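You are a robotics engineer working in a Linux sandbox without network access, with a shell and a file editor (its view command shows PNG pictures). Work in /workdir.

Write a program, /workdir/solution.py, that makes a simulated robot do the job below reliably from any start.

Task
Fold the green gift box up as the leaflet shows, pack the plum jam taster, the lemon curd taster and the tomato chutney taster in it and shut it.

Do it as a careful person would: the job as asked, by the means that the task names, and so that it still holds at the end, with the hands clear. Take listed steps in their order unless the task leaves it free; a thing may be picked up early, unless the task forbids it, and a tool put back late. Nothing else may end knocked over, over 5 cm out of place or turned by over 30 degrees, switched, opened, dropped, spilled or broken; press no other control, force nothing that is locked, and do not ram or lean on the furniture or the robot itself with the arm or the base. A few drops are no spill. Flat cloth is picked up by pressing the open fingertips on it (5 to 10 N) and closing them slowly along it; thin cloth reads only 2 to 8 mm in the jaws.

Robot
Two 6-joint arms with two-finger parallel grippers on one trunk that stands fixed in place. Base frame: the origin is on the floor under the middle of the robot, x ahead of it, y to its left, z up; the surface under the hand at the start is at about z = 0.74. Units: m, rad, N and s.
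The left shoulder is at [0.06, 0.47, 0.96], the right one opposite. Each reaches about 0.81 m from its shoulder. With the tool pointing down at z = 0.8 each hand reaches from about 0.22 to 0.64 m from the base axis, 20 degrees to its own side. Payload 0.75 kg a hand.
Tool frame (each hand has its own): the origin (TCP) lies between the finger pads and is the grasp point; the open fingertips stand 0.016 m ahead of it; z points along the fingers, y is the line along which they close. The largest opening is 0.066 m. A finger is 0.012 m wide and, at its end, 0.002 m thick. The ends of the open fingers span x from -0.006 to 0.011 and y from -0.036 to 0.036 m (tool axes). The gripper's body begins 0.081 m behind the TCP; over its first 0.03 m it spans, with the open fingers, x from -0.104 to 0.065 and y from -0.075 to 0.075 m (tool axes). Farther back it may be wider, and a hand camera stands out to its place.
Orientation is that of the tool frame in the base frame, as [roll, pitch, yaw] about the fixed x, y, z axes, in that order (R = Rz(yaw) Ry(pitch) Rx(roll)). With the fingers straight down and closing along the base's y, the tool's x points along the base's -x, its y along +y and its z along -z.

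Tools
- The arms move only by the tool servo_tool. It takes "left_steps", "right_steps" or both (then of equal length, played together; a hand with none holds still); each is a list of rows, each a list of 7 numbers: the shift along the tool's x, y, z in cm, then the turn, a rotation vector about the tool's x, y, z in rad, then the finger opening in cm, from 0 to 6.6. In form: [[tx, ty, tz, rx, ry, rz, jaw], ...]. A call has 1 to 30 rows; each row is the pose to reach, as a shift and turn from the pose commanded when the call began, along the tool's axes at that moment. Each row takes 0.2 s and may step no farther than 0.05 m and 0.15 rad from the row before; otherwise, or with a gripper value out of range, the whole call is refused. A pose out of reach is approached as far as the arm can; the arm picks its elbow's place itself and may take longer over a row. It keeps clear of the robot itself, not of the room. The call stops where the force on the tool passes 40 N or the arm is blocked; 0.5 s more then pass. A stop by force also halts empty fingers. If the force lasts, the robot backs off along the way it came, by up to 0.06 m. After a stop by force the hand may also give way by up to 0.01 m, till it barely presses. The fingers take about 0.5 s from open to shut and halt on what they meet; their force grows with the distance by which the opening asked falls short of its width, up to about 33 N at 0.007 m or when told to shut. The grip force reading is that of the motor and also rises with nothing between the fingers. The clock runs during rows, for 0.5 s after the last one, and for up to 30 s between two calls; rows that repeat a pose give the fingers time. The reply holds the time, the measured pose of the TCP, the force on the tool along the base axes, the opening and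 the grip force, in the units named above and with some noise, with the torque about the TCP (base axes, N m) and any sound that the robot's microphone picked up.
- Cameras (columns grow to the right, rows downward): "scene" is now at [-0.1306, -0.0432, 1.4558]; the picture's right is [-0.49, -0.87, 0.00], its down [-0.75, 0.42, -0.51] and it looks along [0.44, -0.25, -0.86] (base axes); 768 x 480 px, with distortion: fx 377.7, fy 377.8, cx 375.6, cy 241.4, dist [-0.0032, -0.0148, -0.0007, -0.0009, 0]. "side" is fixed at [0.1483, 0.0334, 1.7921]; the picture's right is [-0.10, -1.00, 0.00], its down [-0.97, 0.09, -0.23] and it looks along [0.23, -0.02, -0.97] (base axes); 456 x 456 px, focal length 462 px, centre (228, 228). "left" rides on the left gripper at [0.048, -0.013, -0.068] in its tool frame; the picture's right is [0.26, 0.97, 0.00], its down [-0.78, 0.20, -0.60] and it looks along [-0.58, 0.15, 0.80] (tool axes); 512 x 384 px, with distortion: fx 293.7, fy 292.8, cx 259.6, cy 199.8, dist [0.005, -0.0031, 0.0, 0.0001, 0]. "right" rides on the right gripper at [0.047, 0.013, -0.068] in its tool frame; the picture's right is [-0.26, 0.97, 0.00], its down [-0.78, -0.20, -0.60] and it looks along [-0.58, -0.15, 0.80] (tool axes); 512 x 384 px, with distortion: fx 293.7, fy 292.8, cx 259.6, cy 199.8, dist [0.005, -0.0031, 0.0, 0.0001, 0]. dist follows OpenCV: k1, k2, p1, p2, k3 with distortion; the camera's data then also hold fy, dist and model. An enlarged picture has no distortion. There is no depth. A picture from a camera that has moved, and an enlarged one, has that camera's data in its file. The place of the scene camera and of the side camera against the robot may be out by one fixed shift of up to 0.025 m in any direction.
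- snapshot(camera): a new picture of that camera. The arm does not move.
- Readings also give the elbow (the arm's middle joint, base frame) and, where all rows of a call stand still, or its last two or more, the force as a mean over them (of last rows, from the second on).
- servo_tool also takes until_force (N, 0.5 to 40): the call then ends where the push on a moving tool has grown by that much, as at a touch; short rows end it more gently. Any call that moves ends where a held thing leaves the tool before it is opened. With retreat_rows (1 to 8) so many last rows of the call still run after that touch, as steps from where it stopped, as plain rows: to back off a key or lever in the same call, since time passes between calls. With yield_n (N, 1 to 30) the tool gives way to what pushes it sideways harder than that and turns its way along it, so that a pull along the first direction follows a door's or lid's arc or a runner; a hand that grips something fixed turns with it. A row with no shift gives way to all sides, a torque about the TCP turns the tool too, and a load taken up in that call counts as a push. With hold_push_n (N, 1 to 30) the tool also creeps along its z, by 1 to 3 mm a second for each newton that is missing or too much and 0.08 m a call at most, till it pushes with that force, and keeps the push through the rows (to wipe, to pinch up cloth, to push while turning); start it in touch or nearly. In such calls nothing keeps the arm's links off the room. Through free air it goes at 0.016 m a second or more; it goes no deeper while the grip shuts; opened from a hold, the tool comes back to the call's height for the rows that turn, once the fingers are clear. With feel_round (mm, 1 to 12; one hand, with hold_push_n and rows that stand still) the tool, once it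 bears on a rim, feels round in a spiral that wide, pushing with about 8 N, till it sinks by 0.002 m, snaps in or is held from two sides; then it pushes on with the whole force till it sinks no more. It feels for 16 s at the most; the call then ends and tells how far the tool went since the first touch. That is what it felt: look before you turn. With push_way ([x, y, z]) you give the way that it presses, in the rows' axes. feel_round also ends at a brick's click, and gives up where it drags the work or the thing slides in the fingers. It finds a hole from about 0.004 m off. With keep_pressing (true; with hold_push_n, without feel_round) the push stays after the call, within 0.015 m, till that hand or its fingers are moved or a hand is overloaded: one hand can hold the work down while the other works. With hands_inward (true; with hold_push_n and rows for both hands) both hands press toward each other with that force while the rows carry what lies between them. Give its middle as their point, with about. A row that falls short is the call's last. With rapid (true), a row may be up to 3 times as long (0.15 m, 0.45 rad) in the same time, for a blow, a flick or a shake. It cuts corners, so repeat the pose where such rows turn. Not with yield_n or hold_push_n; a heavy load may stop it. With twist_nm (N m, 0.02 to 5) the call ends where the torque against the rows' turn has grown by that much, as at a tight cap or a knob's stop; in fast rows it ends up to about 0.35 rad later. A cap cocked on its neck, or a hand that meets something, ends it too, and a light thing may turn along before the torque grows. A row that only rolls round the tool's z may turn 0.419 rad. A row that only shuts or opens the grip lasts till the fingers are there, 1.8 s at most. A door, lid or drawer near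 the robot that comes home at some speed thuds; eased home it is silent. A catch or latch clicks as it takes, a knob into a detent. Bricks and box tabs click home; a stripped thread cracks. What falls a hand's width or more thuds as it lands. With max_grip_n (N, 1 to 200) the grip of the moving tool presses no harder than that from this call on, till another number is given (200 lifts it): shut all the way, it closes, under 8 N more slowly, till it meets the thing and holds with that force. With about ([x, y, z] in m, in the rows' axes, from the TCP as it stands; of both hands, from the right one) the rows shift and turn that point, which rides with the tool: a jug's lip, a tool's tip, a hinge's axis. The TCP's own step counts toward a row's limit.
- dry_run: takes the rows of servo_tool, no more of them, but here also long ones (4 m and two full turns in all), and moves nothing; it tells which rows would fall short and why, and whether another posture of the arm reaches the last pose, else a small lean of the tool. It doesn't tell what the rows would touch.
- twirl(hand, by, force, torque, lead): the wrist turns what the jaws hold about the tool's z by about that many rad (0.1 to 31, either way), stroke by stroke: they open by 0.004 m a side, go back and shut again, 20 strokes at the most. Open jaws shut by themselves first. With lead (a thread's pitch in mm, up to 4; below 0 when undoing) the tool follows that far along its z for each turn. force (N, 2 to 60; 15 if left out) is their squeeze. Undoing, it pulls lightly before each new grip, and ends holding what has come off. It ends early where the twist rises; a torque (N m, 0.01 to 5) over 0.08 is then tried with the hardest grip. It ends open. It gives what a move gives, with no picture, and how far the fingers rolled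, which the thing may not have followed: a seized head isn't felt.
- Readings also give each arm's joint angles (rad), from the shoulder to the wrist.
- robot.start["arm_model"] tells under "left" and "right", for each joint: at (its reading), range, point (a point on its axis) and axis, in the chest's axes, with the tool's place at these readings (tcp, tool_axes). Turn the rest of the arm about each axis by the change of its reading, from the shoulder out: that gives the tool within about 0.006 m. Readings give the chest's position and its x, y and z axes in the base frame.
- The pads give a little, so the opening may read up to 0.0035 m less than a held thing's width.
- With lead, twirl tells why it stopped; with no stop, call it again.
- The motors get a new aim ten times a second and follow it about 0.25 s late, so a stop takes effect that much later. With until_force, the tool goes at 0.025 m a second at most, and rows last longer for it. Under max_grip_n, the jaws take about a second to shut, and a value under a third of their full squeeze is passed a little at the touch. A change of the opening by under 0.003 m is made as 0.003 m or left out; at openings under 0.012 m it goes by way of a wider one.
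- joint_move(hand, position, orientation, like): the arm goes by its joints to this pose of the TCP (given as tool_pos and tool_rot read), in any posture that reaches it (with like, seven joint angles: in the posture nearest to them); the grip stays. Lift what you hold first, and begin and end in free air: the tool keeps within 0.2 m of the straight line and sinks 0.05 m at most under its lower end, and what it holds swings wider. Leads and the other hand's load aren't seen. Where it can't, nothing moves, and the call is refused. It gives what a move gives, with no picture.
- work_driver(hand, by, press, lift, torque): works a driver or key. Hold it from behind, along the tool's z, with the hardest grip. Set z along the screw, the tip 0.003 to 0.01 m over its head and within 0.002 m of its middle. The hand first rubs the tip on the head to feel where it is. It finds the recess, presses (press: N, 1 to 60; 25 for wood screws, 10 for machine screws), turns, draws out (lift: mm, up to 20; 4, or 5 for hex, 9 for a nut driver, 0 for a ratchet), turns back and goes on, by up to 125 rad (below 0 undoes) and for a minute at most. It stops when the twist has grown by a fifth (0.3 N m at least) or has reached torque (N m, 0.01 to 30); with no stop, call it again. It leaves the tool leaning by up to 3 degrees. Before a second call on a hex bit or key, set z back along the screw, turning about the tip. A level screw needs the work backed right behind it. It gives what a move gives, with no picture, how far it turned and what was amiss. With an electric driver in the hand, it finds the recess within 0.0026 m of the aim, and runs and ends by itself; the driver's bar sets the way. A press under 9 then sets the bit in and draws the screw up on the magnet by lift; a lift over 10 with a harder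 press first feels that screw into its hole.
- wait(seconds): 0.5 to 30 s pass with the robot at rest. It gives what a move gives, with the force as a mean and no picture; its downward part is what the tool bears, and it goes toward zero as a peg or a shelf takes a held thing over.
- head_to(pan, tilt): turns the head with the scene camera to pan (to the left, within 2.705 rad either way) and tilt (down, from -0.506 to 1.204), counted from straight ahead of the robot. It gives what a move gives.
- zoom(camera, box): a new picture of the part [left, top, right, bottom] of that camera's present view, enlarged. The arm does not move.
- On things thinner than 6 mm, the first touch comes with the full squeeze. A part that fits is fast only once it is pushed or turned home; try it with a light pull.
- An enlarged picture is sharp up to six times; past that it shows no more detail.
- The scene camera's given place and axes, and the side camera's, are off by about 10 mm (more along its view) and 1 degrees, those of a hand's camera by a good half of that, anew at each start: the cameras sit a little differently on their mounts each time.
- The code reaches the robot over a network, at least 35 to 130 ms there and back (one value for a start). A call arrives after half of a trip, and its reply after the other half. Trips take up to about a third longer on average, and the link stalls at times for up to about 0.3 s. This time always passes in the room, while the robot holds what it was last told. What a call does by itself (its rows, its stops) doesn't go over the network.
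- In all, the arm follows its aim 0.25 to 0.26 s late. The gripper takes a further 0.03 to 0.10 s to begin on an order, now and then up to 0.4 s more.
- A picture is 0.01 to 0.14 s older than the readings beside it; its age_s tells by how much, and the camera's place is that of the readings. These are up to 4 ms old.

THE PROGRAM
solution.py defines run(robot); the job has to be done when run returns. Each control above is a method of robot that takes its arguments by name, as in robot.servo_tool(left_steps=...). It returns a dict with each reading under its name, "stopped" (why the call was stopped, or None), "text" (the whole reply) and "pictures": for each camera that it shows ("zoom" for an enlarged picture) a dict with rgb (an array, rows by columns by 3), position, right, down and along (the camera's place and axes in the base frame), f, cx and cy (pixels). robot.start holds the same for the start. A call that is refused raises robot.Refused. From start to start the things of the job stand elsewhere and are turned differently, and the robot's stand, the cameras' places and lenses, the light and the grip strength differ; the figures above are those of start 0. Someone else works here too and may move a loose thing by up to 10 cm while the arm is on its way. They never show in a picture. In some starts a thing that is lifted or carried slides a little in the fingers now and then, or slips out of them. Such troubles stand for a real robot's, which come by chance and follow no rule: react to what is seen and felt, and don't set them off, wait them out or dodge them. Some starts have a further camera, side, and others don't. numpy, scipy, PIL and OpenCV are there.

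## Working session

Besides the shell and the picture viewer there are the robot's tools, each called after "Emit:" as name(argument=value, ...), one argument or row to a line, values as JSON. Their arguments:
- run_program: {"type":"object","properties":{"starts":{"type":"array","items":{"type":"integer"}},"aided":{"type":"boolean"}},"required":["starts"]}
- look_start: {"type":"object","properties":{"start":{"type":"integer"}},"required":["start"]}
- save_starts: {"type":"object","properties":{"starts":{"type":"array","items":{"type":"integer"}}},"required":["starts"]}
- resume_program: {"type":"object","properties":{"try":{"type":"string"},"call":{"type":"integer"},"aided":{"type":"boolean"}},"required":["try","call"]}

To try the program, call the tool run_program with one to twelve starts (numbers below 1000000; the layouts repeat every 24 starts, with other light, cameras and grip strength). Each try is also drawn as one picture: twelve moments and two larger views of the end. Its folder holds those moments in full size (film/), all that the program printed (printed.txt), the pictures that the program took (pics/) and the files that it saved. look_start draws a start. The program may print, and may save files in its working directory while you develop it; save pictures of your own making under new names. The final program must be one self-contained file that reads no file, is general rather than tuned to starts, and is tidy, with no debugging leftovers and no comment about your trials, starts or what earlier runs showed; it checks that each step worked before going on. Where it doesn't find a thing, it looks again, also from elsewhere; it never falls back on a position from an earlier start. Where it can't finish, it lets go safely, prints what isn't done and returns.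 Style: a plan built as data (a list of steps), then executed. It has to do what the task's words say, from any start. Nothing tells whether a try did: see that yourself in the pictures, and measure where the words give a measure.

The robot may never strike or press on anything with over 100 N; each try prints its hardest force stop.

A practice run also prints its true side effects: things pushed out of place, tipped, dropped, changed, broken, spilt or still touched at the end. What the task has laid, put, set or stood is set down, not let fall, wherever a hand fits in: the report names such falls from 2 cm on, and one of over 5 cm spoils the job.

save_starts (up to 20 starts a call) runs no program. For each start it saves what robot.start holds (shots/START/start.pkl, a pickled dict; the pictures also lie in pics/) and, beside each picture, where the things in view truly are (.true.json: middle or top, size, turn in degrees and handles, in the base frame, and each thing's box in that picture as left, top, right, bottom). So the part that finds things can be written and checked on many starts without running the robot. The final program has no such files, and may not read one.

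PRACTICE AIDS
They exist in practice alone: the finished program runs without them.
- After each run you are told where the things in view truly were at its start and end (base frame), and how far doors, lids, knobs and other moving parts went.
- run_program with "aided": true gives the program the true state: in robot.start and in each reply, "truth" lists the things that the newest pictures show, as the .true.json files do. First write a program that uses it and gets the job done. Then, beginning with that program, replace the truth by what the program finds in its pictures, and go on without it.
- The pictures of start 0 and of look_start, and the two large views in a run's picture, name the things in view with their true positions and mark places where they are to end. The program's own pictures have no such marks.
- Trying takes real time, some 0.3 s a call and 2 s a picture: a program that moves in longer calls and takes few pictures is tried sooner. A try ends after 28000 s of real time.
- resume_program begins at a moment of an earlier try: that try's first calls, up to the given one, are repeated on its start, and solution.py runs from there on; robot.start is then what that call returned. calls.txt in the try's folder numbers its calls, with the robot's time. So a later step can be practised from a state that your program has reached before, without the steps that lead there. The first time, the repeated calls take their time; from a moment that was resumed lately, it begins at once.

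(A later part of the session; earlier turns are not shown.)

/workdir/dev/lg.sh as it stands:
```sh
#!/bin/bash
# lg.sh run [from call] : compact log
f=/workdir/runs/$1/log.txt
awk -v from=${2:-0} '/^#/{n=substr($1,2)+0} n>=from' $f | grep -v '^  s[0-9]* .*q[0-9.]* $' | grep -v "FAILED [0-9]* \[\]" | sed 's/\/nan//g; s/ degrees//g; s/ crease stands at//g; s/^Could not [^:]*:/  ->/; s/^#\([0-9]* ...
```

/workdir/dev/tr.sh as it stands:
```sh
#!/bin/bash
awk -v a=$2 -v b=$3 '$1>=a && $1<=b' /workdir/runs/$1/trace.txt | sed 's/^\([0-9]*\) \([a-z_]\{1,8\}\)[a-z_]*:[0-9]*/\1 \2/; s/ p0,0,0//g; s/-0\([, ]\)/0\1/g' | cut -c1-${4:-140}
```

Emit:
run_program(
  starts=[4,1,15],
  aided=true,
)

```text
start 4: the program ran to its end; ended at 1022 s after 671 calls; force stops 0; side effects: gift lid is still touched; gift left dust is still touched; gift right inner is still touched; picture: runs/096_start4/film.png
truly, at the start (base frame, m): green gift box middle [0.352, 0.186, 0.741], turned -84.0 degrees; plum jam taster middle [0.379, -0.187, 0.764], turned -140.0 degrees; green gift box inside top [0.356, 0.187, 0.743], turned -84.0 degrees; lemon curd taster middle [0.42, -0.236, 0.764], turned -140.0 degrees; tomato chutney taster middle [0.46, -0.284, 0.764], turned -140.0 degrees; green gift box right outer wall middle [0.364, 0.061, 0.741], turned to -0.0 degrees (shut 90.0, open 0.0); green gift box right front ear middle [0.276, 0.063, 0.741], turned to -0.0 degrees (shut 90.0, open 0.0); green gift box right wall top middle [0.368, 0.025, 0.741], turned to 0.0 degrees (shut 90.0, open 0.0); green gift box front wall middle [0.264, 0.178, 0.741], turned to 0.0 degrees (shut 90.0, open 0.0); green gift box right inner wall middle [0.371, -0.01, 0.741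], turned to 0.0 degrees (shut 90.0, open 0.0); green gift box right back ear middle [0.451, 0.081, 0.741], turned to 0.0 degrees (shut 90.0, open 0.0); green gift box back wall middle [0.441, 0.195, 0.741], turned to -0.0 degrees (shut 90.0, open 0.0); taster tray middle [0.42, -0.236, 0.746], turned -140.0 degrees; green gift box right lid wing middle [0.538, 0.098, 0.741], turned to 0.0 degrees (shut 90.0, open 0.0); green gift box left front ear middle [0.253, 0.292, 0.741], turned to -0.0 degrees (shut 90.0, open 0.0); green gift box left outer wall middle [0.339, 0.312, 0.741], turned to -0.0 degrees (shut 90.0, open 0.0)
truly, at the end (base frame, m): green gift box middle [0.329, 0.119, 0.741], turned -91.0 degrees; plum jam taster middle [0.379, -0.187, 0.764], turned -140.0 degrees; green gift box inside top [0.333, 0.119, 0.743], turned -91.0 degrees; lemon curd taster middle [0.42, -0.236, 0.764], turned -140.0 degrees; tomato chutney taster middle [0.46, -0.284, 0.764], turned -140.0 degrees; green gift box right inner wall middle [0.328, 0.042, 0.776], turned to 66.0 degrees (shut 90.0, open 0.0); green gift box right outer wall middle [0.327, 0.025, 0.774], turned to 89.1 degrees (shut 90.0, open 0.0); green gift box right wall top middle [0.327, 0.028, 0.806], turned to 96.0 degrees (shut 90.0, open 0.0); green gift box right back ear middle [0.361, 0.028, 0.774], turned to 89.4 degrees (shut 90.0, open 0.0); green gift box right front ear middle [0.295, 0.029, 0.773], turned to 89.4 degrees (shut 90.0, open 0.0); green gift box left lid wing middle [0.395, 0.223, 0.861], turned to -0.2 degrees (shut 90.0, open 0.0); green gift box left back ear middle [0.365, 0.209, 0.774], turned to 87.2 degrees (shut 90.0, open 0.0); green gift box lid middle [0.392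, 0.117, 0.861], turned to 1.2 degrees (shut 90.0, open 0.0); green gift box back wall middle [0.388, 0.117, 0.774], turned to 86.4 degrees (shut 90.0, open 0.0); green gift box front wall middle [0.272, 0.12, 0.774], turned to 88.5 degrees (shut 90.0, open 0.0); green gift box right lid wing middle [0.389, 0.011, 0.861], turned to 1.4 degrees (shut 90.0, open 0.0)
truly, parts that move: green gift box right outer wall turns from 90 (shut) to 0 (open) degrees: -0 at the start, -0 to 90.4 on the way, 89.1 at the end; green gift box right front ear turns from 90 (shut) to 0 (open) degrees: -0 at the start, -32.4 to 156.3 on the way, 89.4 at the end; green gift box right wall top turns from 90 (shut) to 0 (open) degrees: 0 at the start, 0 to 98.9 on the way, 96 at the end; green gift box front wall turns from 90 (shut) to 0 (open) degrees: 0 at the start, 0 to 148.1 on the way, 88.5 at the end; green gift box right inner wall turns from 90 (shut) to 0 (open) degrees: 0 at the start, -0.1 to 69.4 on the way, 66 at the end; green gift box right back ear turns from 90 (shut) to 0 (open) degrees: 0 at the start, 0 to 149.6 on the way, 89.4 at the end; green gift box back wall turns from 90 (shut) to 0 (open) degrees: -0 at the start, -0 to 132.8 on the way, 86.4 at the end; green gift box right lid wing turns from 90 (shut) to 0 (open) degrees: 0 at the start, -1 to 1.5 on the way, 1.4 at the end

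start 1: the program ran to its end; ended at 945 s after 624 calls; force stops 0; side effects: gift lid is still touched; gift right inner is still touched; picture: runs/096_start1/film.png
truly, at the start (base frame, m): green gift box middle [0.363, 0.147, 0.741], turned -58.0 degrees; plum jam taster middle [0.5, -0.157, 0.764], turned 157.0 degrees; green gift box inside top [0.367, 0.149, 0.743], turned -58.0 degrees; lemon curd taster middle [0.475, -0.215, 0.764], turned 157.0 degrees; tomato chutney taster middle [0.45, -0.273, 0.764], turned 157.0 degrees; green gift box front wall middle [0.288, 0.101, 0.741], turned to 0.0 degrees (shut 90.0, open 0.0); green gift box right front ear middle [0.349, 0.003, 0.741], turned to -0.0 degrees (shut 90.0, open 0.0); green gift box right outer wall middle [0.429, 0.04, 0.741], turned to -0.0 degrees (shut 90.0, open 0.0); green gift box right wall top middle [0.448, 0.009, 0.741], turned to 0.0 degrees (shut 90.0, open 0.0); green gift box left front ear middle [0.228, 0.199, 0.741], turned to -0.0 degrees (shut 90.0, open 0.0); green gift box back wall middle [0.439, 0.194, 0.741], turned to -0.0 degrees (shut 90.0, open 0.0); green gift box left outer wall middle [0.297, 0.254, 0.741], turned to -0.0 degrees (shut 90.0, open 0.0); green gift box right back ear middle [0.498, 0.095, 0.741], turned to 0.0 degrees (shut 90.0, open 0.0); green gift box right inner wall middle [0.466, -0.021, 0.741], turned to 0.0 degrees (shut 90.0, open 0.0); green gift box left wall top middle [0.278, 0.285, 0.741], turned to 0.0 degrees (shut 90.0, open 0.0); green gift box left back ear middle [0.378, 0.291, 0.741], turned to 0.0 degrees (shut 90.0, open 0.0)
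truly, at the end (base frame, m): green gift box middle [0.32, 0.121, 0.741], turned -91.0 degrees; plum jam taster middle [0.5, -0.157, 0.764], turned 157.0 degrees; green gift box inside top [0.324, 0.121, 0.743], turned -91.0 degrees; lemon curd taster middle [0.475, -0.215, 0.764], turned 157.0 degrees; tomato chutney taster middle [0.45, -0.273, 0.764], turned 157.0 degrees; green gift box right inner wall middle [0.32, 0.044, 0.776], turned to 63.8 degrees (shut 90.0, open 0.0); green gift box right outer wall middle [0.32, 0.027, 0.774], turned to 89.1 degrees (shut 90.0, open 0.0); green gift box right wall top middle [0.32, 0.03, 0.806], turned to 97.3 degrees (shut 90.0, open 0.0); green gift box right back ear middle [0.352, 0.03, 0.774], turned to 89.4 degrees (shut 90.0, open 0.0); green gift box left lid wing middle [0.382, 0.226, 0.862], turned to 1.2 degrees (shut 90.0, open 0.0); green gift box right front ear middle [0.287, 0.031, 0.773], turned to 89.4 degrees (shut 90.0, open 0.0); green gift box left back ear middle [0.354, 0.211, 0.774], turned to 88.8 degrees (shut 90.0, open 0.0); green gift box lid middle [0.381, 0.12, 0.861], turned to 0.8 degrees (shut 90.0, open 0.0); green gift box back wall middle [0.378, 0.12, 0.774], turned to 87.6 degrees (shut 90.0, open 0.0); green gift box front wall middle [0.263, 0.121, 0.774], turned to 88.3 degrees (shut 90.0, open 0.0); green gift box right lid wing middle [0.38, 0.014, 0.862], turned to 1.3 degrees (shut 90.0, open 0.0)
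truly, parts that move: green gift box front wall turns from 90 (shut) to 0 (open) degrees: 0 at the start, 0 to 147.6 on the way, 88.3 at the end; green gift box right front ear turns from 90 (shut) to 0 (open) degrees: -0 at the start, -30.1 to 157.7 on the way, 89.4 at the end; green gift box right outer wall turns from 90 (shut) to 0 (open) degrees: -0 at the start, -0 to 90.4 on the way, 89.1 at the end; green gift box right wall top turns from 90 (shut) to 0 (open) degrees: 0 at the start, 0 to 99.5 on the way, 97.3 at the end; green gift box left front ear turns from 90 (shut) to 0 (open) degrees: -0 at the start, -30.5 to 158.9 on the way, 93.8 at the end; green gift box back wall turns from 90 (shut) to 0 (open) degrees: -0 at the start, -0 to 133.9 on the way, 87.6 at the end; green gift box left outer wall turns from 90 (shut) to 0 (open) degrees: -0 at the start, -0 to 1.3 on the way, 0.1 at the end; green gift box right back ear turns from 90 (shut) to 0 (open) degrees: 0 at the start, 0 to 147 on the way, 89.4 at the end

start 15: the program ran to its end; ended at 987 s after 613 calls; force stops 0; side effects: gift lid is still touched; gift right inner is still touched; picture: runs/096_start15/film.png
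truly, at the start (base frame, m): green gift box middle [0.275, -0.005, 0.741], turned -116.0 degrees; plum jam taster middle [0.41, -0.322, 0.764], turned 72.0 degrees; green gift box inside top [0.278, -0.006, 0.743], turned -116.0 degrees; lemon curd taster middle [0.35, -0.303, 0.764], turned 72.0 degrees; tomato chutney taster middle [0.29, -0.284, 0.764], turned 72.0 degrees; green gift box back wall middle [0.355, -0.044, 0.741], turned to -0.0 degrees (shut 90.0, open 0.0); green gift box right outer wall middle [0.219, -0.118, 0.741], turned to -0.0 degrees (shut 90.0, open 0.0); green gift box front wall middle [0.195, 0.035, 0.741], turned to 0.0 degrees (shut 90.0, open 0.0); green gift box right back ear middle [0.302, -0.147, 0.741], turned to 0.0 degrees (shut 90.0, open 0.0); green gift box right wall top middle [0.203, -0.15, 0.741], turned to 0.0 degrees (shut 90.0, open 0.0); green gift box left outer wall middle [0.331, 0.108, 0.741], turned to -0.0 degrees (shut 90.0, open 0.0); green gift box left back ear middle [0.404, 0.06, 0.741], turned to 0.0 degrees (shut 90.0, open 0.0); green gift box lid middle [0.433, -0.083, 0.741], turned to -0.0 degrees (shut 90.0, open 0.0); green gift box right inner wall middle [0.187, -0.181, 0.741], turned to 0.0 degrees (shut 90.0, open 0.0); green gift box right lid wing middle [0.386, -0.178, 0.741], turned to 0.0 degrees (shut 90.0, open 0.0); green gift box left front ear middle [0.247, 0.137, 0.741], turned to -0.0 degrees (shut 90.0, open 0.0)
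truly, at the end (base frame, m): green gift box middle [0.335, 0.12, 0.742], turned -91.0 degrees; plum jam taster middle [0.41, -0.322, 0.764], turned 72.0 degrees; green gift box inside top [0.339, 0.12, 0.743], turned -91.0 degrees; lemon curd taster middle [0.35, -0.303, 0.764], turned 72.0 degrees; tomato chutney taster middle [0.29, -0.284, 0.764], turned 72.0 degrees; green gift box right inner wall middle [0.334, 0.044, 0.776], turned to 63.8 degrees (shut 90.0, open 0.0); green gift box right outer wall middle [0.333, 0.026, 0.774], turned to 89.0 degrees (shut 90.0, open 0.0); green gift box right wall top middle [0.333, 0.029, 0.806], turned to 95.3 degrees (shut 90.0, open 0.0); green gift box left lid wing middle [0.397, 0.225, 0.862], turned to 0.2 degrees (shut 90.0, open 0.0); green gift box right front ear middle [0.301, 0.03, 0.774], turned to 89.4 degrees (shut 90.0, open 0.0); green gift box right back ear middle [0.366, 0.029, 0.774], turned to 89.4 degrees (shut 90.0, open 0.0); green gift box left back ear middle [0.369, 0.21, 0.774], turned to 89.1 degrees (shut 90.0, open 0.0); green gift box lid middle [0.395, 0.119, 0.861], turned to 1.1 degrees (shut 90.0, open 0.0); green gift box front wall middle [0.277, 0.121, 0.774], turned to 87.8 degrees (shut 90.0, open 0.0); green gift box back wall middle [0.393, 0.119, 0.774], turned to 87.7 degrees (shut 90.0, open 0.0); green gift box right lid wing middle [0.393, 0.013, 0.862], turned to 1.3 degrees (shut 90.0, open 0.0)
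truly, parts that move: green gift box back wall turns from 90 (shut) to 0 (open) degrees: -0 at the start, -0 to 131.1 on the way, 87.7 at the end; green gift box right outer wall turns from 90 (shut) to 0 (open) degrees: -0 at the start, -0 to 90.4 on the way, 89 at the end; green gift box front wall turns from 90 (shut) to 0 (open) degrees: 0 at the start, 0 to 146.8 on the way, 87.8 at the end; green gift box right back ear turns from 90 (shut) to 0 (open) degrees: 0 at the start, 0 to 149.5 on the way, 89.4 at the end; green gift box right wall top turns from 90 (shut) to 0 (open) degrees: 0 at the start, 0 to 99.5 on the way, 95.3 at the end; green gift box left outer wall turns from 90 (shut) to 0 (open) degrees: -0 at the start, -0 to 2.9 on the way, 0.4 at the end; green gift box left back ear turns from 90 (shut) to 0 (open) degrees: 0 at the start, -1.7 to 151.3 on the way, 89.1 at the end; green gift box lid turns from 90 (shut) to 0 (open) degrees: -0 at the start, -1.2 to 2.4 on the way, 1.1 at the end
```

```bash
cd /workdir && for s in 4 1 15; do echo == $s; dev/lg.sh 096_start$s | grep -v "^  s[0-9]* err.*q[0-9.]* [a-z]*=[0-9]*/[0-9]* *$" | grep "try\|->\|STOP\|HEARD\|   w\|shift" | tr '\n' ';' | cut -c1-500; echo; tail -14 runs/096_start$s/trace.txt | sed 's/ [LR]|F[0-9]* m[-0-9,]*//; s/roll_side_wall:[0-9]* //; s/ box[-0-9,]*//; s/ p0,0,0//' | cut -c1-100 | head -13; done
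```

```text
== 4
  -> right back ear 1.;#452 fold right back ear in (try 2);  -> right inner -9, right top 8, right outer 0.;#533 lift rim of right side wall (try 2);   w 34 0.9;   w 28 1.9;   w 22 8.5;   w 16 7.6;   w 10 8.5;

658 R[5,-78,28] m-0.2,-0.2,0.1 F-1,-4,1 w31 riw=53
659 R[5,-81,28] m0.8,-0.4,0.9 F1,6,-3 w25 riw=60
660 R[5,-84,28] m1.0,0.9,1.4 F1,5,-0 w22 riw=63 rwt=98 row=89 rfe=90
661 R[5,-87,28] m1.0,3.3,1.4 F2,8,0 w22 rfe=89
662 R[5,-90,28] m0.7,4.3,2.3 F2,9,0 w22 riw=66 rwt=96
663 R[5,-90,28] m0.8,4.4,2.4 F1,8,0 w22
664 R[5,-90,28] m-0.7,4.2,2.0 p0,0,-4 F2,6,-0 w22 riw=67 rwt=95
665 R[5,-90,26] m-1.5,4.1,3.4 p0,0,-8 F1,4,12 w21
666 R[5,-90,24] m-1.0,3.9,5.3 p0,0,-12 F1,2,14 w21
667 R[5,-90,20] m-1.1,4.1,9.3 p0,0,-12 F-1,-2,19 w21
668 R[5,-90,16] m-1.0,4.2,12.5 p0,0,-12 F-2,-4,21 w21
669 R[5,-90,16] m0.2,5.3,11.5 F-7,-9,12 w22 riw=69 rwt=93
670 R[5,-90,16] m1.2,5.1,4.5 F-2,-2,4 w28 riw=66 rwt=96
== 1
  -> right inner 4, right top 6, right outer 1.;#494 lift rim of right side wall (try 2);   w 34 2.9;  STOP 609 row 3 (right hand): slid;   w 28 1.4;   w 22 8.8;   w 16 7.9;   w 10 8.3;

611 R[5,-81,28] m-0.7,0.4,-0.4 F2,7,-3 w25
612 R[5,-81,28] m-0.7,0.4,-0.4 F2,7,-3 w25
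613 R[5,-84,28] m-1.2,1.1,-0.1 F2,8,0 w22 rwt=98 riw=64 row=89
614 R[5,-87,28] m-2.2,2.2,0.3 F3,9,-0 w22
615 R[5,-90,28] m-2.8,3.8,0.9 F2,10,0 w22 rwt=97 riw=65
616 R[5,-90,28] m-3.0,3.6,1.1 F2,10,0 w22 riw=65
617 R[5,-90,28] m-3.9,3.3,0.3 p0,0,-4 F2,7,1 w22 rwt=96 bw=88
618 R[5,-90,26] m-4.0,3.3,2.0 p0,0,-8 F-0,2,10 w22
619 R[5,-90,24] m-3.8,3.3,3.5 p0,0,-12 F-0,-0,14 w22
620 R[5,-90,20] m-3.8,3.7,6.4 p0,0,-12 F-0,-1,15 w22 riw=66
621 R[5,-90,16] m-3.8,3.9,8.5 p0,0,-12 F-3,-4,19 w23
622 R[5,-90,16] m-3.5,4.0,8.3 F-5,-7,9 w23 rwt=95 riw=68
623 R[5,-90,16] m-2.6,4.4,3.7 F-2,-2,3 w28 rwt=97 riw=64
== 15
  station shift [-8.  0.] 0;  -> right inner -8, right top 7, right outer -0.;#479 lift rim of right side wall (try 2);   w 34 3.1;  STOP 598 row 3 (right hand): slid;   w 28 3.5;   w 22 7.7;   w 16 9.2;   w 10 8.2;

600 R[5,-81,28] m-1.1,0.4,0.8 F1,5,-2 w24
601 R[5,-81,28] m-1.2,0.5,0.8 F1,5,-3 w24
602 R[5,-84,28] m-0.6,2.4,1.0 F2,8,-0 w22 riw=64 rwt=98 row=89
603 R[5,-87,28] m-0.6,3.4,1.6 F3,10,0 w22 riw=64 rwt=97
604 R[5,-90,28] m-2.0,4.8,1.9 F3,11,-0 w22 riw=66 rwt=96
605 R[5,-90,28] m-2.1,4.5,1.7 F3,10,0 w22
606 R[5,-90,28] m-3.5,4.5,1.3 p0,0,-4 F2,7,-1 w22
607 R[5,-90,26] m-3.8,4.6,2.9 p0,0,-8 F-1,-0,10 w22 riw=67
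608 R[5,-90,24] m-4.0,4.6,4.1 p0,0,-12 F-0,0,15 w22
609 R[5,-90,20] m-4.1,5.1,6.5 p0,0,-12 F-0,-1,16 w22 rwt=95
610 R[5,-90,16] m-3.5,5.4,8.6 p0,0,-12 F-2,-2,19 w23
611 R[5,-90,16] m-3.0,5.6,8.4 F-6,-8,11 w23 riw=68
612 R[5,-90,16] m-3.0,6.4,8.6 F-0,1,0 w28 riw=64
```

```bash
cd /workdir && ls && wc -l src/* && cat dev/b.sh && cat src/p8_steps.py
```

```text
dev
old
pics
runs
shots
solution.py
src
start0
  259 src/p1_base.py
  111 src/p2_vision.py
  156 src/p3_box.py
  254 src/p4_rig.py
  225 src/p5_find.py
  158 src/p6_moves.py
  406 src/p7_job.py
  308 src/p8_steps.py
  126 src/p9_plan.py
 2003 total
#!/bin/bash
# b.sh 'args of start'  -> dev build ; b.sh final -> clean build
cd /workdir
if [ "$1" = final ]; then cat src/p[1-9]*.py > solution.py
else cat src/p[1-9]*.py dev/dbg2.py > solution.py; [ -n "$2" ] && cat dev/$2 >> solution.py; printf '\ndef run(robot):\n    start(robot,%s)\n' "$1" >> solution.py; fi
python3 -c "import solution" && wc -l solution.py


# ---------------------------------------------------------------- folding

def for_hand(hand, make, rows):
    """Aims made for the left side from rows of arguments, on this hand's side."""
    return [mirrored(make(*row), SIDE[hand]) for row in rows]


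def feel_table(job, hand, edge):
    """The height beside a rim at which the fingertip just clears the table."""
    job.place(hand, [edge.at_rim(0, 7, 6)])
    for level in (2, 0.5, -1, -2.5, -4):
        job.play(hand, [edge.at_rim(0, 7, level)], 1.5)
        short = job.rig.miss(hand)[2]
        if short > 1.3:
            return level + short + 0.8
    raise Failed("the finger does not find the table")


def lift_rim(job, hand, edge, top, seconds):
    """Lift a flat panel's rim by friction till it stays off the table, then get under it and bend it up to top."""
    def seat(force):
        job.place(hand, [edge.at_rim(0, 6, level + 3)])
        job.play(hand, [edge.at_rim(0, 5, level)] + [edge.at_rim(0, 0, level, f) for f in (1, force / 2, force)], 1.5)

    squeeze = (5, 6.5, 4, 8)[job.attempt % 4]
    job.approach(hand, [edge.at_rim(0, 7, 120), edge.at_rim(0), edge.behind(top)])
    level = feel_table(job, hand, edge)
    seat(squeeze)
    job.play(hand, [edge.at_rim(angle, 0, level, squeeze) for angle in (3, 21)], 0.9, ease=0.008)
    job.dwell(5)
    job.play(hand, [edge.at_rim(12, 0, level, squeeze / 2), edge.at_rim(8, 2, level), edge.at_rim(6, 6, level)], 2, ease=0.004)
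    seat(4)
    job.play(hand, [edge.at_rim(4, 0, level - 1, 4), edge.behind(14, squeeze=4), edge.behind(20, squeeze=3)], 1.5, ease=0.008)
    job.play(hand, [edge.behind(angle, squeeze=2) for angle in np.linspace(26, top, 5)], 5)
    job.dwell(seconds)
    off = edge.behind(top / 3, 14)
    job.play(hand, [edge.behind(top - 10), edge.behind(top / 2, 4), off, drawn_back(off, 0, 70)], 8)


def by_the_ear(wall, slants):
    """Aims that bring a finger under a flat wall's lifted ear, and aims that then pinch the ear and raise the wall."""
    beside = fork(wall, 0, -66, slants[0], -33, 60)
    way_in = [drawn_back(beside, 0, 60), drawn_back(beside, 0, 12), drawn_back(beside, -2, 2)]
    lift = [fork(wall, 0, depth, slants[0], -33, 60) for depth in (-58, -7)] + [fork(wall, 10, -7, slants[1], -35, 20)]
    lift += [fork(wall, 24, -7, slants[2], -31, 0)] * 3
    return way_in, lift + [fork(wall, angle, -7, 17, lean, 0) for angle, lean in ((45, -15), (62, 0), (80, 4), (95, 4))]


def raise_back_wall(job):
    """Lift the back wall by its ear, take it in the jaws and bend it well past upright."""
    def at(*row):
        return fork("back", *row)

    angle = job.box.angles["back"]
    over = [at(a, 20, 17, lean, 0, down) for a, lean, down in (
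        (78, 4, 12), (95, 5, 12), (108, 5, 11), (120, 6, 10), (131 + 4 * min(job.attempt, 2), 6, 9))]
    if angle < 50:
        way_in, lift = by_the_ear("back", (0, 4, 12))
        slide = [at(74, -7, 17, 4, 0), at(70, -7, 17, 4, 24), at(70, -7, 17, 4, 24), at(70, 20, 17, 4, 24)]
    else:
        beside = at(angle - 4, -70, 17, 0, 40)
        way_in, lift, slide = [drawn_back(beside, 0, 90), beside], [], [at(angle - 4, 20, 17, 0, 40)]
    job.approach("left", way_in + lift + slide + over)
    job.place("left", way_in[1:])
    if lift:
        job.play("left", lift, 6)
        job.dwell(2)
    job.play("left", slide + [at(74, 20, 17, 4, 0)] * 4 + over[:1], 7)
    job.expect(job.box.changed(angles={"back": 78}))
    job.release()
    job.firm("left", over[1:], limit=5, ways=LEVEL)
    job.dwell()
    job.play("left", [at(110, 20, 17, 5, 0, 8), at(90, 20, 17, 4, 0, 4), at(80, 20, 17, 3, 0)], 8)
    beside = at(72, -70, 18, 0, 30)
    job.play("left", [at(72, 20, 17, 0, 30)] * 2 + [beside, drawn_back(beside, 0, 90)], 12)


def lift_front_wall(job):
    """Lift the front wall by its ear till it stays half way up."""
    way_in, lift = by_the_ear("front", (-15, -10, 2))
    beside = fork("front", 58, -70, 17, -8, 40)
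    way_out = [fork("front", 62, -7, 17, 0, 0)] + [fork("front", 58, -7, 17, -4, 40)] * 2 + [beside, drawn_back(beside, 0, 90)]
    job.approach("left", way_in + lift + way_out)
    job.place("left", way_in[1:])
    job.play("left", lift, 6)
    job.dwell(2)
    job.play("left", way_out, 10)


def raise_front_wall(job):
    """Push the front wall over from behind, far enough for it to spring back upright."""
    edge, angle = Edge((-56.5, -30), -U, 64, -1), job.box.angles["front"]
    behind = edge.behind(angle - 6, 12)
    job.approach("left", [drawn_back(behind, 0, 90), behind, edge.behind(149)])
    job.place("left", [drawn_back(behind, 0, 90), behind], 15)
    job.play("left", [edge.behind(angle), edge.behind(max(angle, 75))], 5)
    job.firm("left", [edge.behind(a) for a in (95, 115, 135, 142, 149)], limit=10)
    job.dwell()
    off = edge.behind(76, 6)
    job.play("left", [edge.behind(a) for a in (125, 105, 85)] + [off, drawn_back(off, 0, 90)], 10)


def fold_over(job, hand, angle, way):
    """Bend an ear or a wing square with the outer finger, then pinch it flat against its panel so that it stays."""
    job.approach(hand, sum(way.values(), []))
    if angle < 50:
        job.place(hand, way["first"][:1])
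        job.play(hand, way["first"][1:], 10)
        job.firm(hand, way["bend"])
        job.dwell(2)
    job.place(hand, way["again"], 15)
    job.firm(hand, way["over"])
    job.dwell()
    job.play(hand, way["out"], 12)


def ear_way(hand, wall):
    stands, depth = (76, -16) if wall == "back" else (82, -19)

    def aims(*rows):
        return for_hand(hand, lambda more, *rest: at_ear(wall, stands + more, *rest), rows)

    first, out = aims((0, 70, 44, 22, True), (0, 46, 44, 22, True)), aims((8, depth, 44, 8), (4, 62, 44, 12))
    return dict(above=[drawn_back(first[0], 10, 110)], first=first,
                bend=aims((0, 44, 78, -12, True), (0, 38, 93, -27, True), (0, 24, 104, -38, True),
                          (0, 6, 108, -42, True), (0, -10, 106, -40, True)),
                again=aims((0, 60, 106, -40, True), (2, 58, 24, 20)),
                over=aims((2, 20, 24, 20), (3, 2, 28, 20), (5, depth, 26, 14), (8, depth, 12, 1.5)),
                out=out + [drawn_back(out[-1], 10, 110)])


def fold_ear(job, hand, wall):
    fold_over(job, hand, job.box.angles[f"{hand} {wall} ear"], ear_way(hand, wall))


def fold_wing(job, hand):
    def aims(*rows):
        return for_hand(hand, lambda *row: at_wing(job.box.angles, *row), rows)

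    first = aims((75, 44, 22), (48, 44, 22))
    fold_over(job, hand, job.box.angles[f"{hand} wing"], dict(
        above=[drawn_back(first[0], 20)], first=first,
        bend=aims((47, 79, -13), (41, 95, -29), (26, 107, -41), (6, 111, -45), (-12, 108, -42)),
        again=aims((65, 108, -42), (62, 24, 20)),
        over=aims((24, 24, 20), (2, 28, 20), (-24, 26, 14), (-24, 7.5, 1.5)),
        out=aims((-24, 50, 8), (62, 50, 12))))


def raise_side_wall(job, hand):
    """Lift a side wall from under its rim till it stays half way up."""
    def aims(*rows):
        return for_hand(hand, lambda *row: on_side_wall(*row[:4], 0, *row[4:]), rows)

    first = aims((0, 20, 14, 42, 0, 24), (0, 20, 14, 42, 0))
    up = aims((15, 24, 16, 45, 0), (35, 28, 16, 45, 10), (55, 34, 16, 45, 35), (75, 45, 18, 45, 55), (80, 52, 18, 45, 58))
    back = aims((60, 36, 18, 45, 40), (45, 22, 18, 45, 30, 12))
    job.approach(hand, [drawn_back(first[0], 20, 70)] + first + up)
    job.place(hand, first[:1])
    job.play(hand, first[1:], 6)
    job.firm(hand, up)
    job.dwell()
    job.play(hand, back + [drawn_back(back[-1], 20, 60)], 10)


def is_locked(job, hand):
    return hand in job.locked


def roll_side_wall(job, hand):
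    """Roll a side wall in over the ears and pinch it till its tabs click into the floor."""
    def aims(*rows):
        return for_hand(hand, lambda *row: on_side_wall(*row[:4], 33, *row[4:]), rows)

    side, angles, clicks = SIDE[hand], job.box.angles, job.rig.clicks
    outer, rolled = angles[f"{hand} outer"], angles[f"{hand} top"] + angles[f"{hand} inner"]
    first = aims((min(outer - 3, 80), min(rolled, 22), 18, 45, 30, 14))
    roll = aims(*[row for row in ((55, 34, 16, 45, 35), (75, 45, 18, 45, 55), (84, 62, 18, 45, 58)) if row[0] > outer],
                (88, 80, 20, 35), (90, 100, 20, 25), (90, 125, 16, 12), (90, 142, 10, 4), (90, 152, 9, 0))
    if rolled > 75:
        first, roll = aims((88, 80, 20, 35, 51, 60)), roll[-5:]
    if hand not in job.locked:
        job.approach(hand, [drawn_back(first[0], 20, 60)] + first + roll)
        job.place(hand, first)
        for aim in roll:
            job.firm(hand, [aim])
            if norm(job.rig.miss(hand)) > 14:
                raise Failed("the wall does not roll in")
        for width, jaw in ((28, 28), (22, 20), (16, 10), (11, 3)):
            job.play(hand, [at_side_wall(side, 13, jaw, middle=95 - width / 2)] * 3, 4)
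        job.dwell(2)
        job.play(hand, [at_side_wall(side, 13, 28)] * 2)
    else:
        job.approach(hand, [at_side_wall(side, 150, 28), at_side_wall(side, 13, 28)])
        job.place(hand, [at_side_wall(side, 150, 28), at_side_wall(side, 80, 28)])
    for height in (36, 24, 46):
        job.place(hand, [at_side_wall(side, height, 28)], 12)
        job.play(hand, [at_side_wall(side, height, 0)] * 4 + [at_side_wall(side, height, 28)] * 3)
        if job.rig.clicks > clicks:
            job.locked.add(hand)
        if hand in job.locked:
            break
    job.place(hand, [at_side_wall(side, 80, 28), at_side_wall(side, 80, 4)], 15)
    job.play(hand, [at_side_wall(side, 72, 4, force) for force in (8, 16, 20)], 3)
    job.dwell(2)
    job.play(hand, [at_side_wall(side, 72, 4), at_side_wall(side, 85, 4), drawn_back(at_side_wall(side, 85, 4), 60)], 15)
    if job.rig.clicks > clicks:
        job.locked.add(hand)


def fold_flap(job):
    """Take the flap in the jaws and bend it well past square."""
    start, peak = job.box.angles["flap"], 135 + 6 * min(job.attempt, 2)
    rest = 0.62 * peak - 6

    def at(angle, jaw):
        return at_flap(job.box.angles, angle, jaw)

    turn = [at(angle, 0) for angle in np.linspace(start, peak, 6)[1:]]
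    job.approach("left", [drawn_back(at(start, 30), 50), at(start, 30)] + turn)
    job.place("left", [drawn_back(at(start, 30), 35)])
    job.play("left", [at(start, 30)], 12)
    job.play("left", [at(start, 0)] * 4)
    job.firm("left", turn, 9, 4)
    job.dwell()
    job.play("left", [at(peak - 25, 0), at(rest, 0)], 9)
    job.play("left", [at(rest, 24)] * 3 + [drawn_back(at(rest, 24), 60)], 15)


def shut_lid(job):
    """Bring the lid down by its corner, keeping the flap bent in so that it passes inside the front wall."""
    first = with_jaw(over_corner(0, 77, -24), 56)
    way = [over_corner(*row) for row in ((15, 84, -18), (30, 97, -3), (42, 109, 8), (52, 112, 15), (60, 112, 21),
                                         (66, 110, 24), (69, 104, 22, 0, 60), (80, 97, 12, 0, 66), (90, 90, 5, 0, 66),
                                         (91, 90, 5, 5, 66))]
    job.approach("left", [drawn_back(first, 10, 50), first] + way)
    job.place("left", [drawn_back(first, 10, 15)])
    job.play("left", [first], 10)
    job.firm("left", way, 6, 4)
    job.dwell()
    job.play("left", [Aim(way[-1].pose), drawn_back(way[-1], 0, 10), drawn_back(way[-1], 0, 80)], 8)


# ---------------------------------------------------------------- packing

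CARRY_HEIGHT = 82


def is_packed(job, name):
    return name in job.jars and np.all(np.abs(carry(inv(job.box.pose), job.jars[name])[:2]) < (42, 75))


def grasp_azimuth(job, name, tilt, put):
    """The side from which the right hand can take a jar with most room and then go on to put."""
    arm, foot = job.rig.arms["right"], job.jars[name]
    others = [JAR_POINTS + other for key, other in job.jars.items() if key != name]
    things = cKDTree(np.vstack([job.box.points(), *others]))
    radial, best = np.degrees(np.arctan2(*(foot - arm.points[0])[1::-1])), (-np.inf, None)
    for turn in sorted(range(-180, 90, 10), key=lambda turn: abs(turn + 30)):
        grasp = at_jar(foot, tilt, radial + turn, 58)
        above = drawn_back(grasp, 0, CARRY_HEIGHT)
        room = min(*room_for([grasp], things), 9)
        if room > best[0] + 0.5 and arm.posture([above.pose, grasp.pose, above.pose, put.pose]) is not None:
            best = room, radial + turn
    if best[0] < -4:
        raise Failed(f"the right hand can't get at the {name}")
    return best[1]


def pack_jar(job, name, place, tilt):
    """Stand a jar at a place on the box's floor; tilt keeps the hand clear of the lid."""
    rig, arm = job.rig, job.rig.arms["right"]
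    job.survey()
    job.find_jars()
    if name not in job.jars:
        raise Failed(f"the {name} is not in sight")

    def put(jaw, up):
        return job.placed(drawn_back(at_jar(np.array([*place, CARD]), tilt, 0, jaw), 0, up))

    def take(jaw, up):
        return drawn_back(at_jar(job.jars[name], tilt, azimuth, jaw), 0, up)

    azimuth = grasp_azimuth(job, name, tilt, put(30, CARRY_HEIGHT))
    rig.travel("right", [aim.pose for aim in (take(58, 90), take(58, 0), take(58, 90), put(30, CARRY_HEIGHT), put(30, 0))])
    for height in (70, 35):
        rig.move({"right": [take(58, height)] * 2}, free=True)
        rig.settle(["right"])
        foot = find_jar(rig.look("right"), name, job.jars[name][:2] - 45, job.jars[name][:2] + 45, JAR_FOOT)
        if foot is None or (height < 50 and norm(foot - job.jars[name]) > 10):
            raise Failed(f"the {name} is not under the hand")
        job.jars[name] = foot
    rig.move({"right": [take(58, 22), take(58, 0)]}, 12, free=True)
    rig.settle(["right"])
    rig.move({"right": [take(30, 0)] * 4})
    if abs(arm.width - JAR_WIDTH + 2) > 3:
        raise Failed(f"the {name} is not in the jaws")
    rig.move({"right": [take(30, 20), take(30, CARRY_HEIGHT)]}, 15, holding=True)
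    rig.move({"right": [put(30, CARRY_HEIGHT)]}, 25, holding=True)
    for height, pace in ((50, 15), (7, 10)):
        rig.move({"right": [put(30, height)]}, pace, free=True, holding=True)
        rig.settle(["right"])
    rig.move({"right": [put(30, -1.5)]}, 3, holding=True)
    rig.move({"right": [put(50, -1)] * 3})
    rig.move({"right": [put(50, 20), drawn_back(put(50, 20), 30, 60)]}, 12)
    job.clear_view()
    job.find_jars([name])
```

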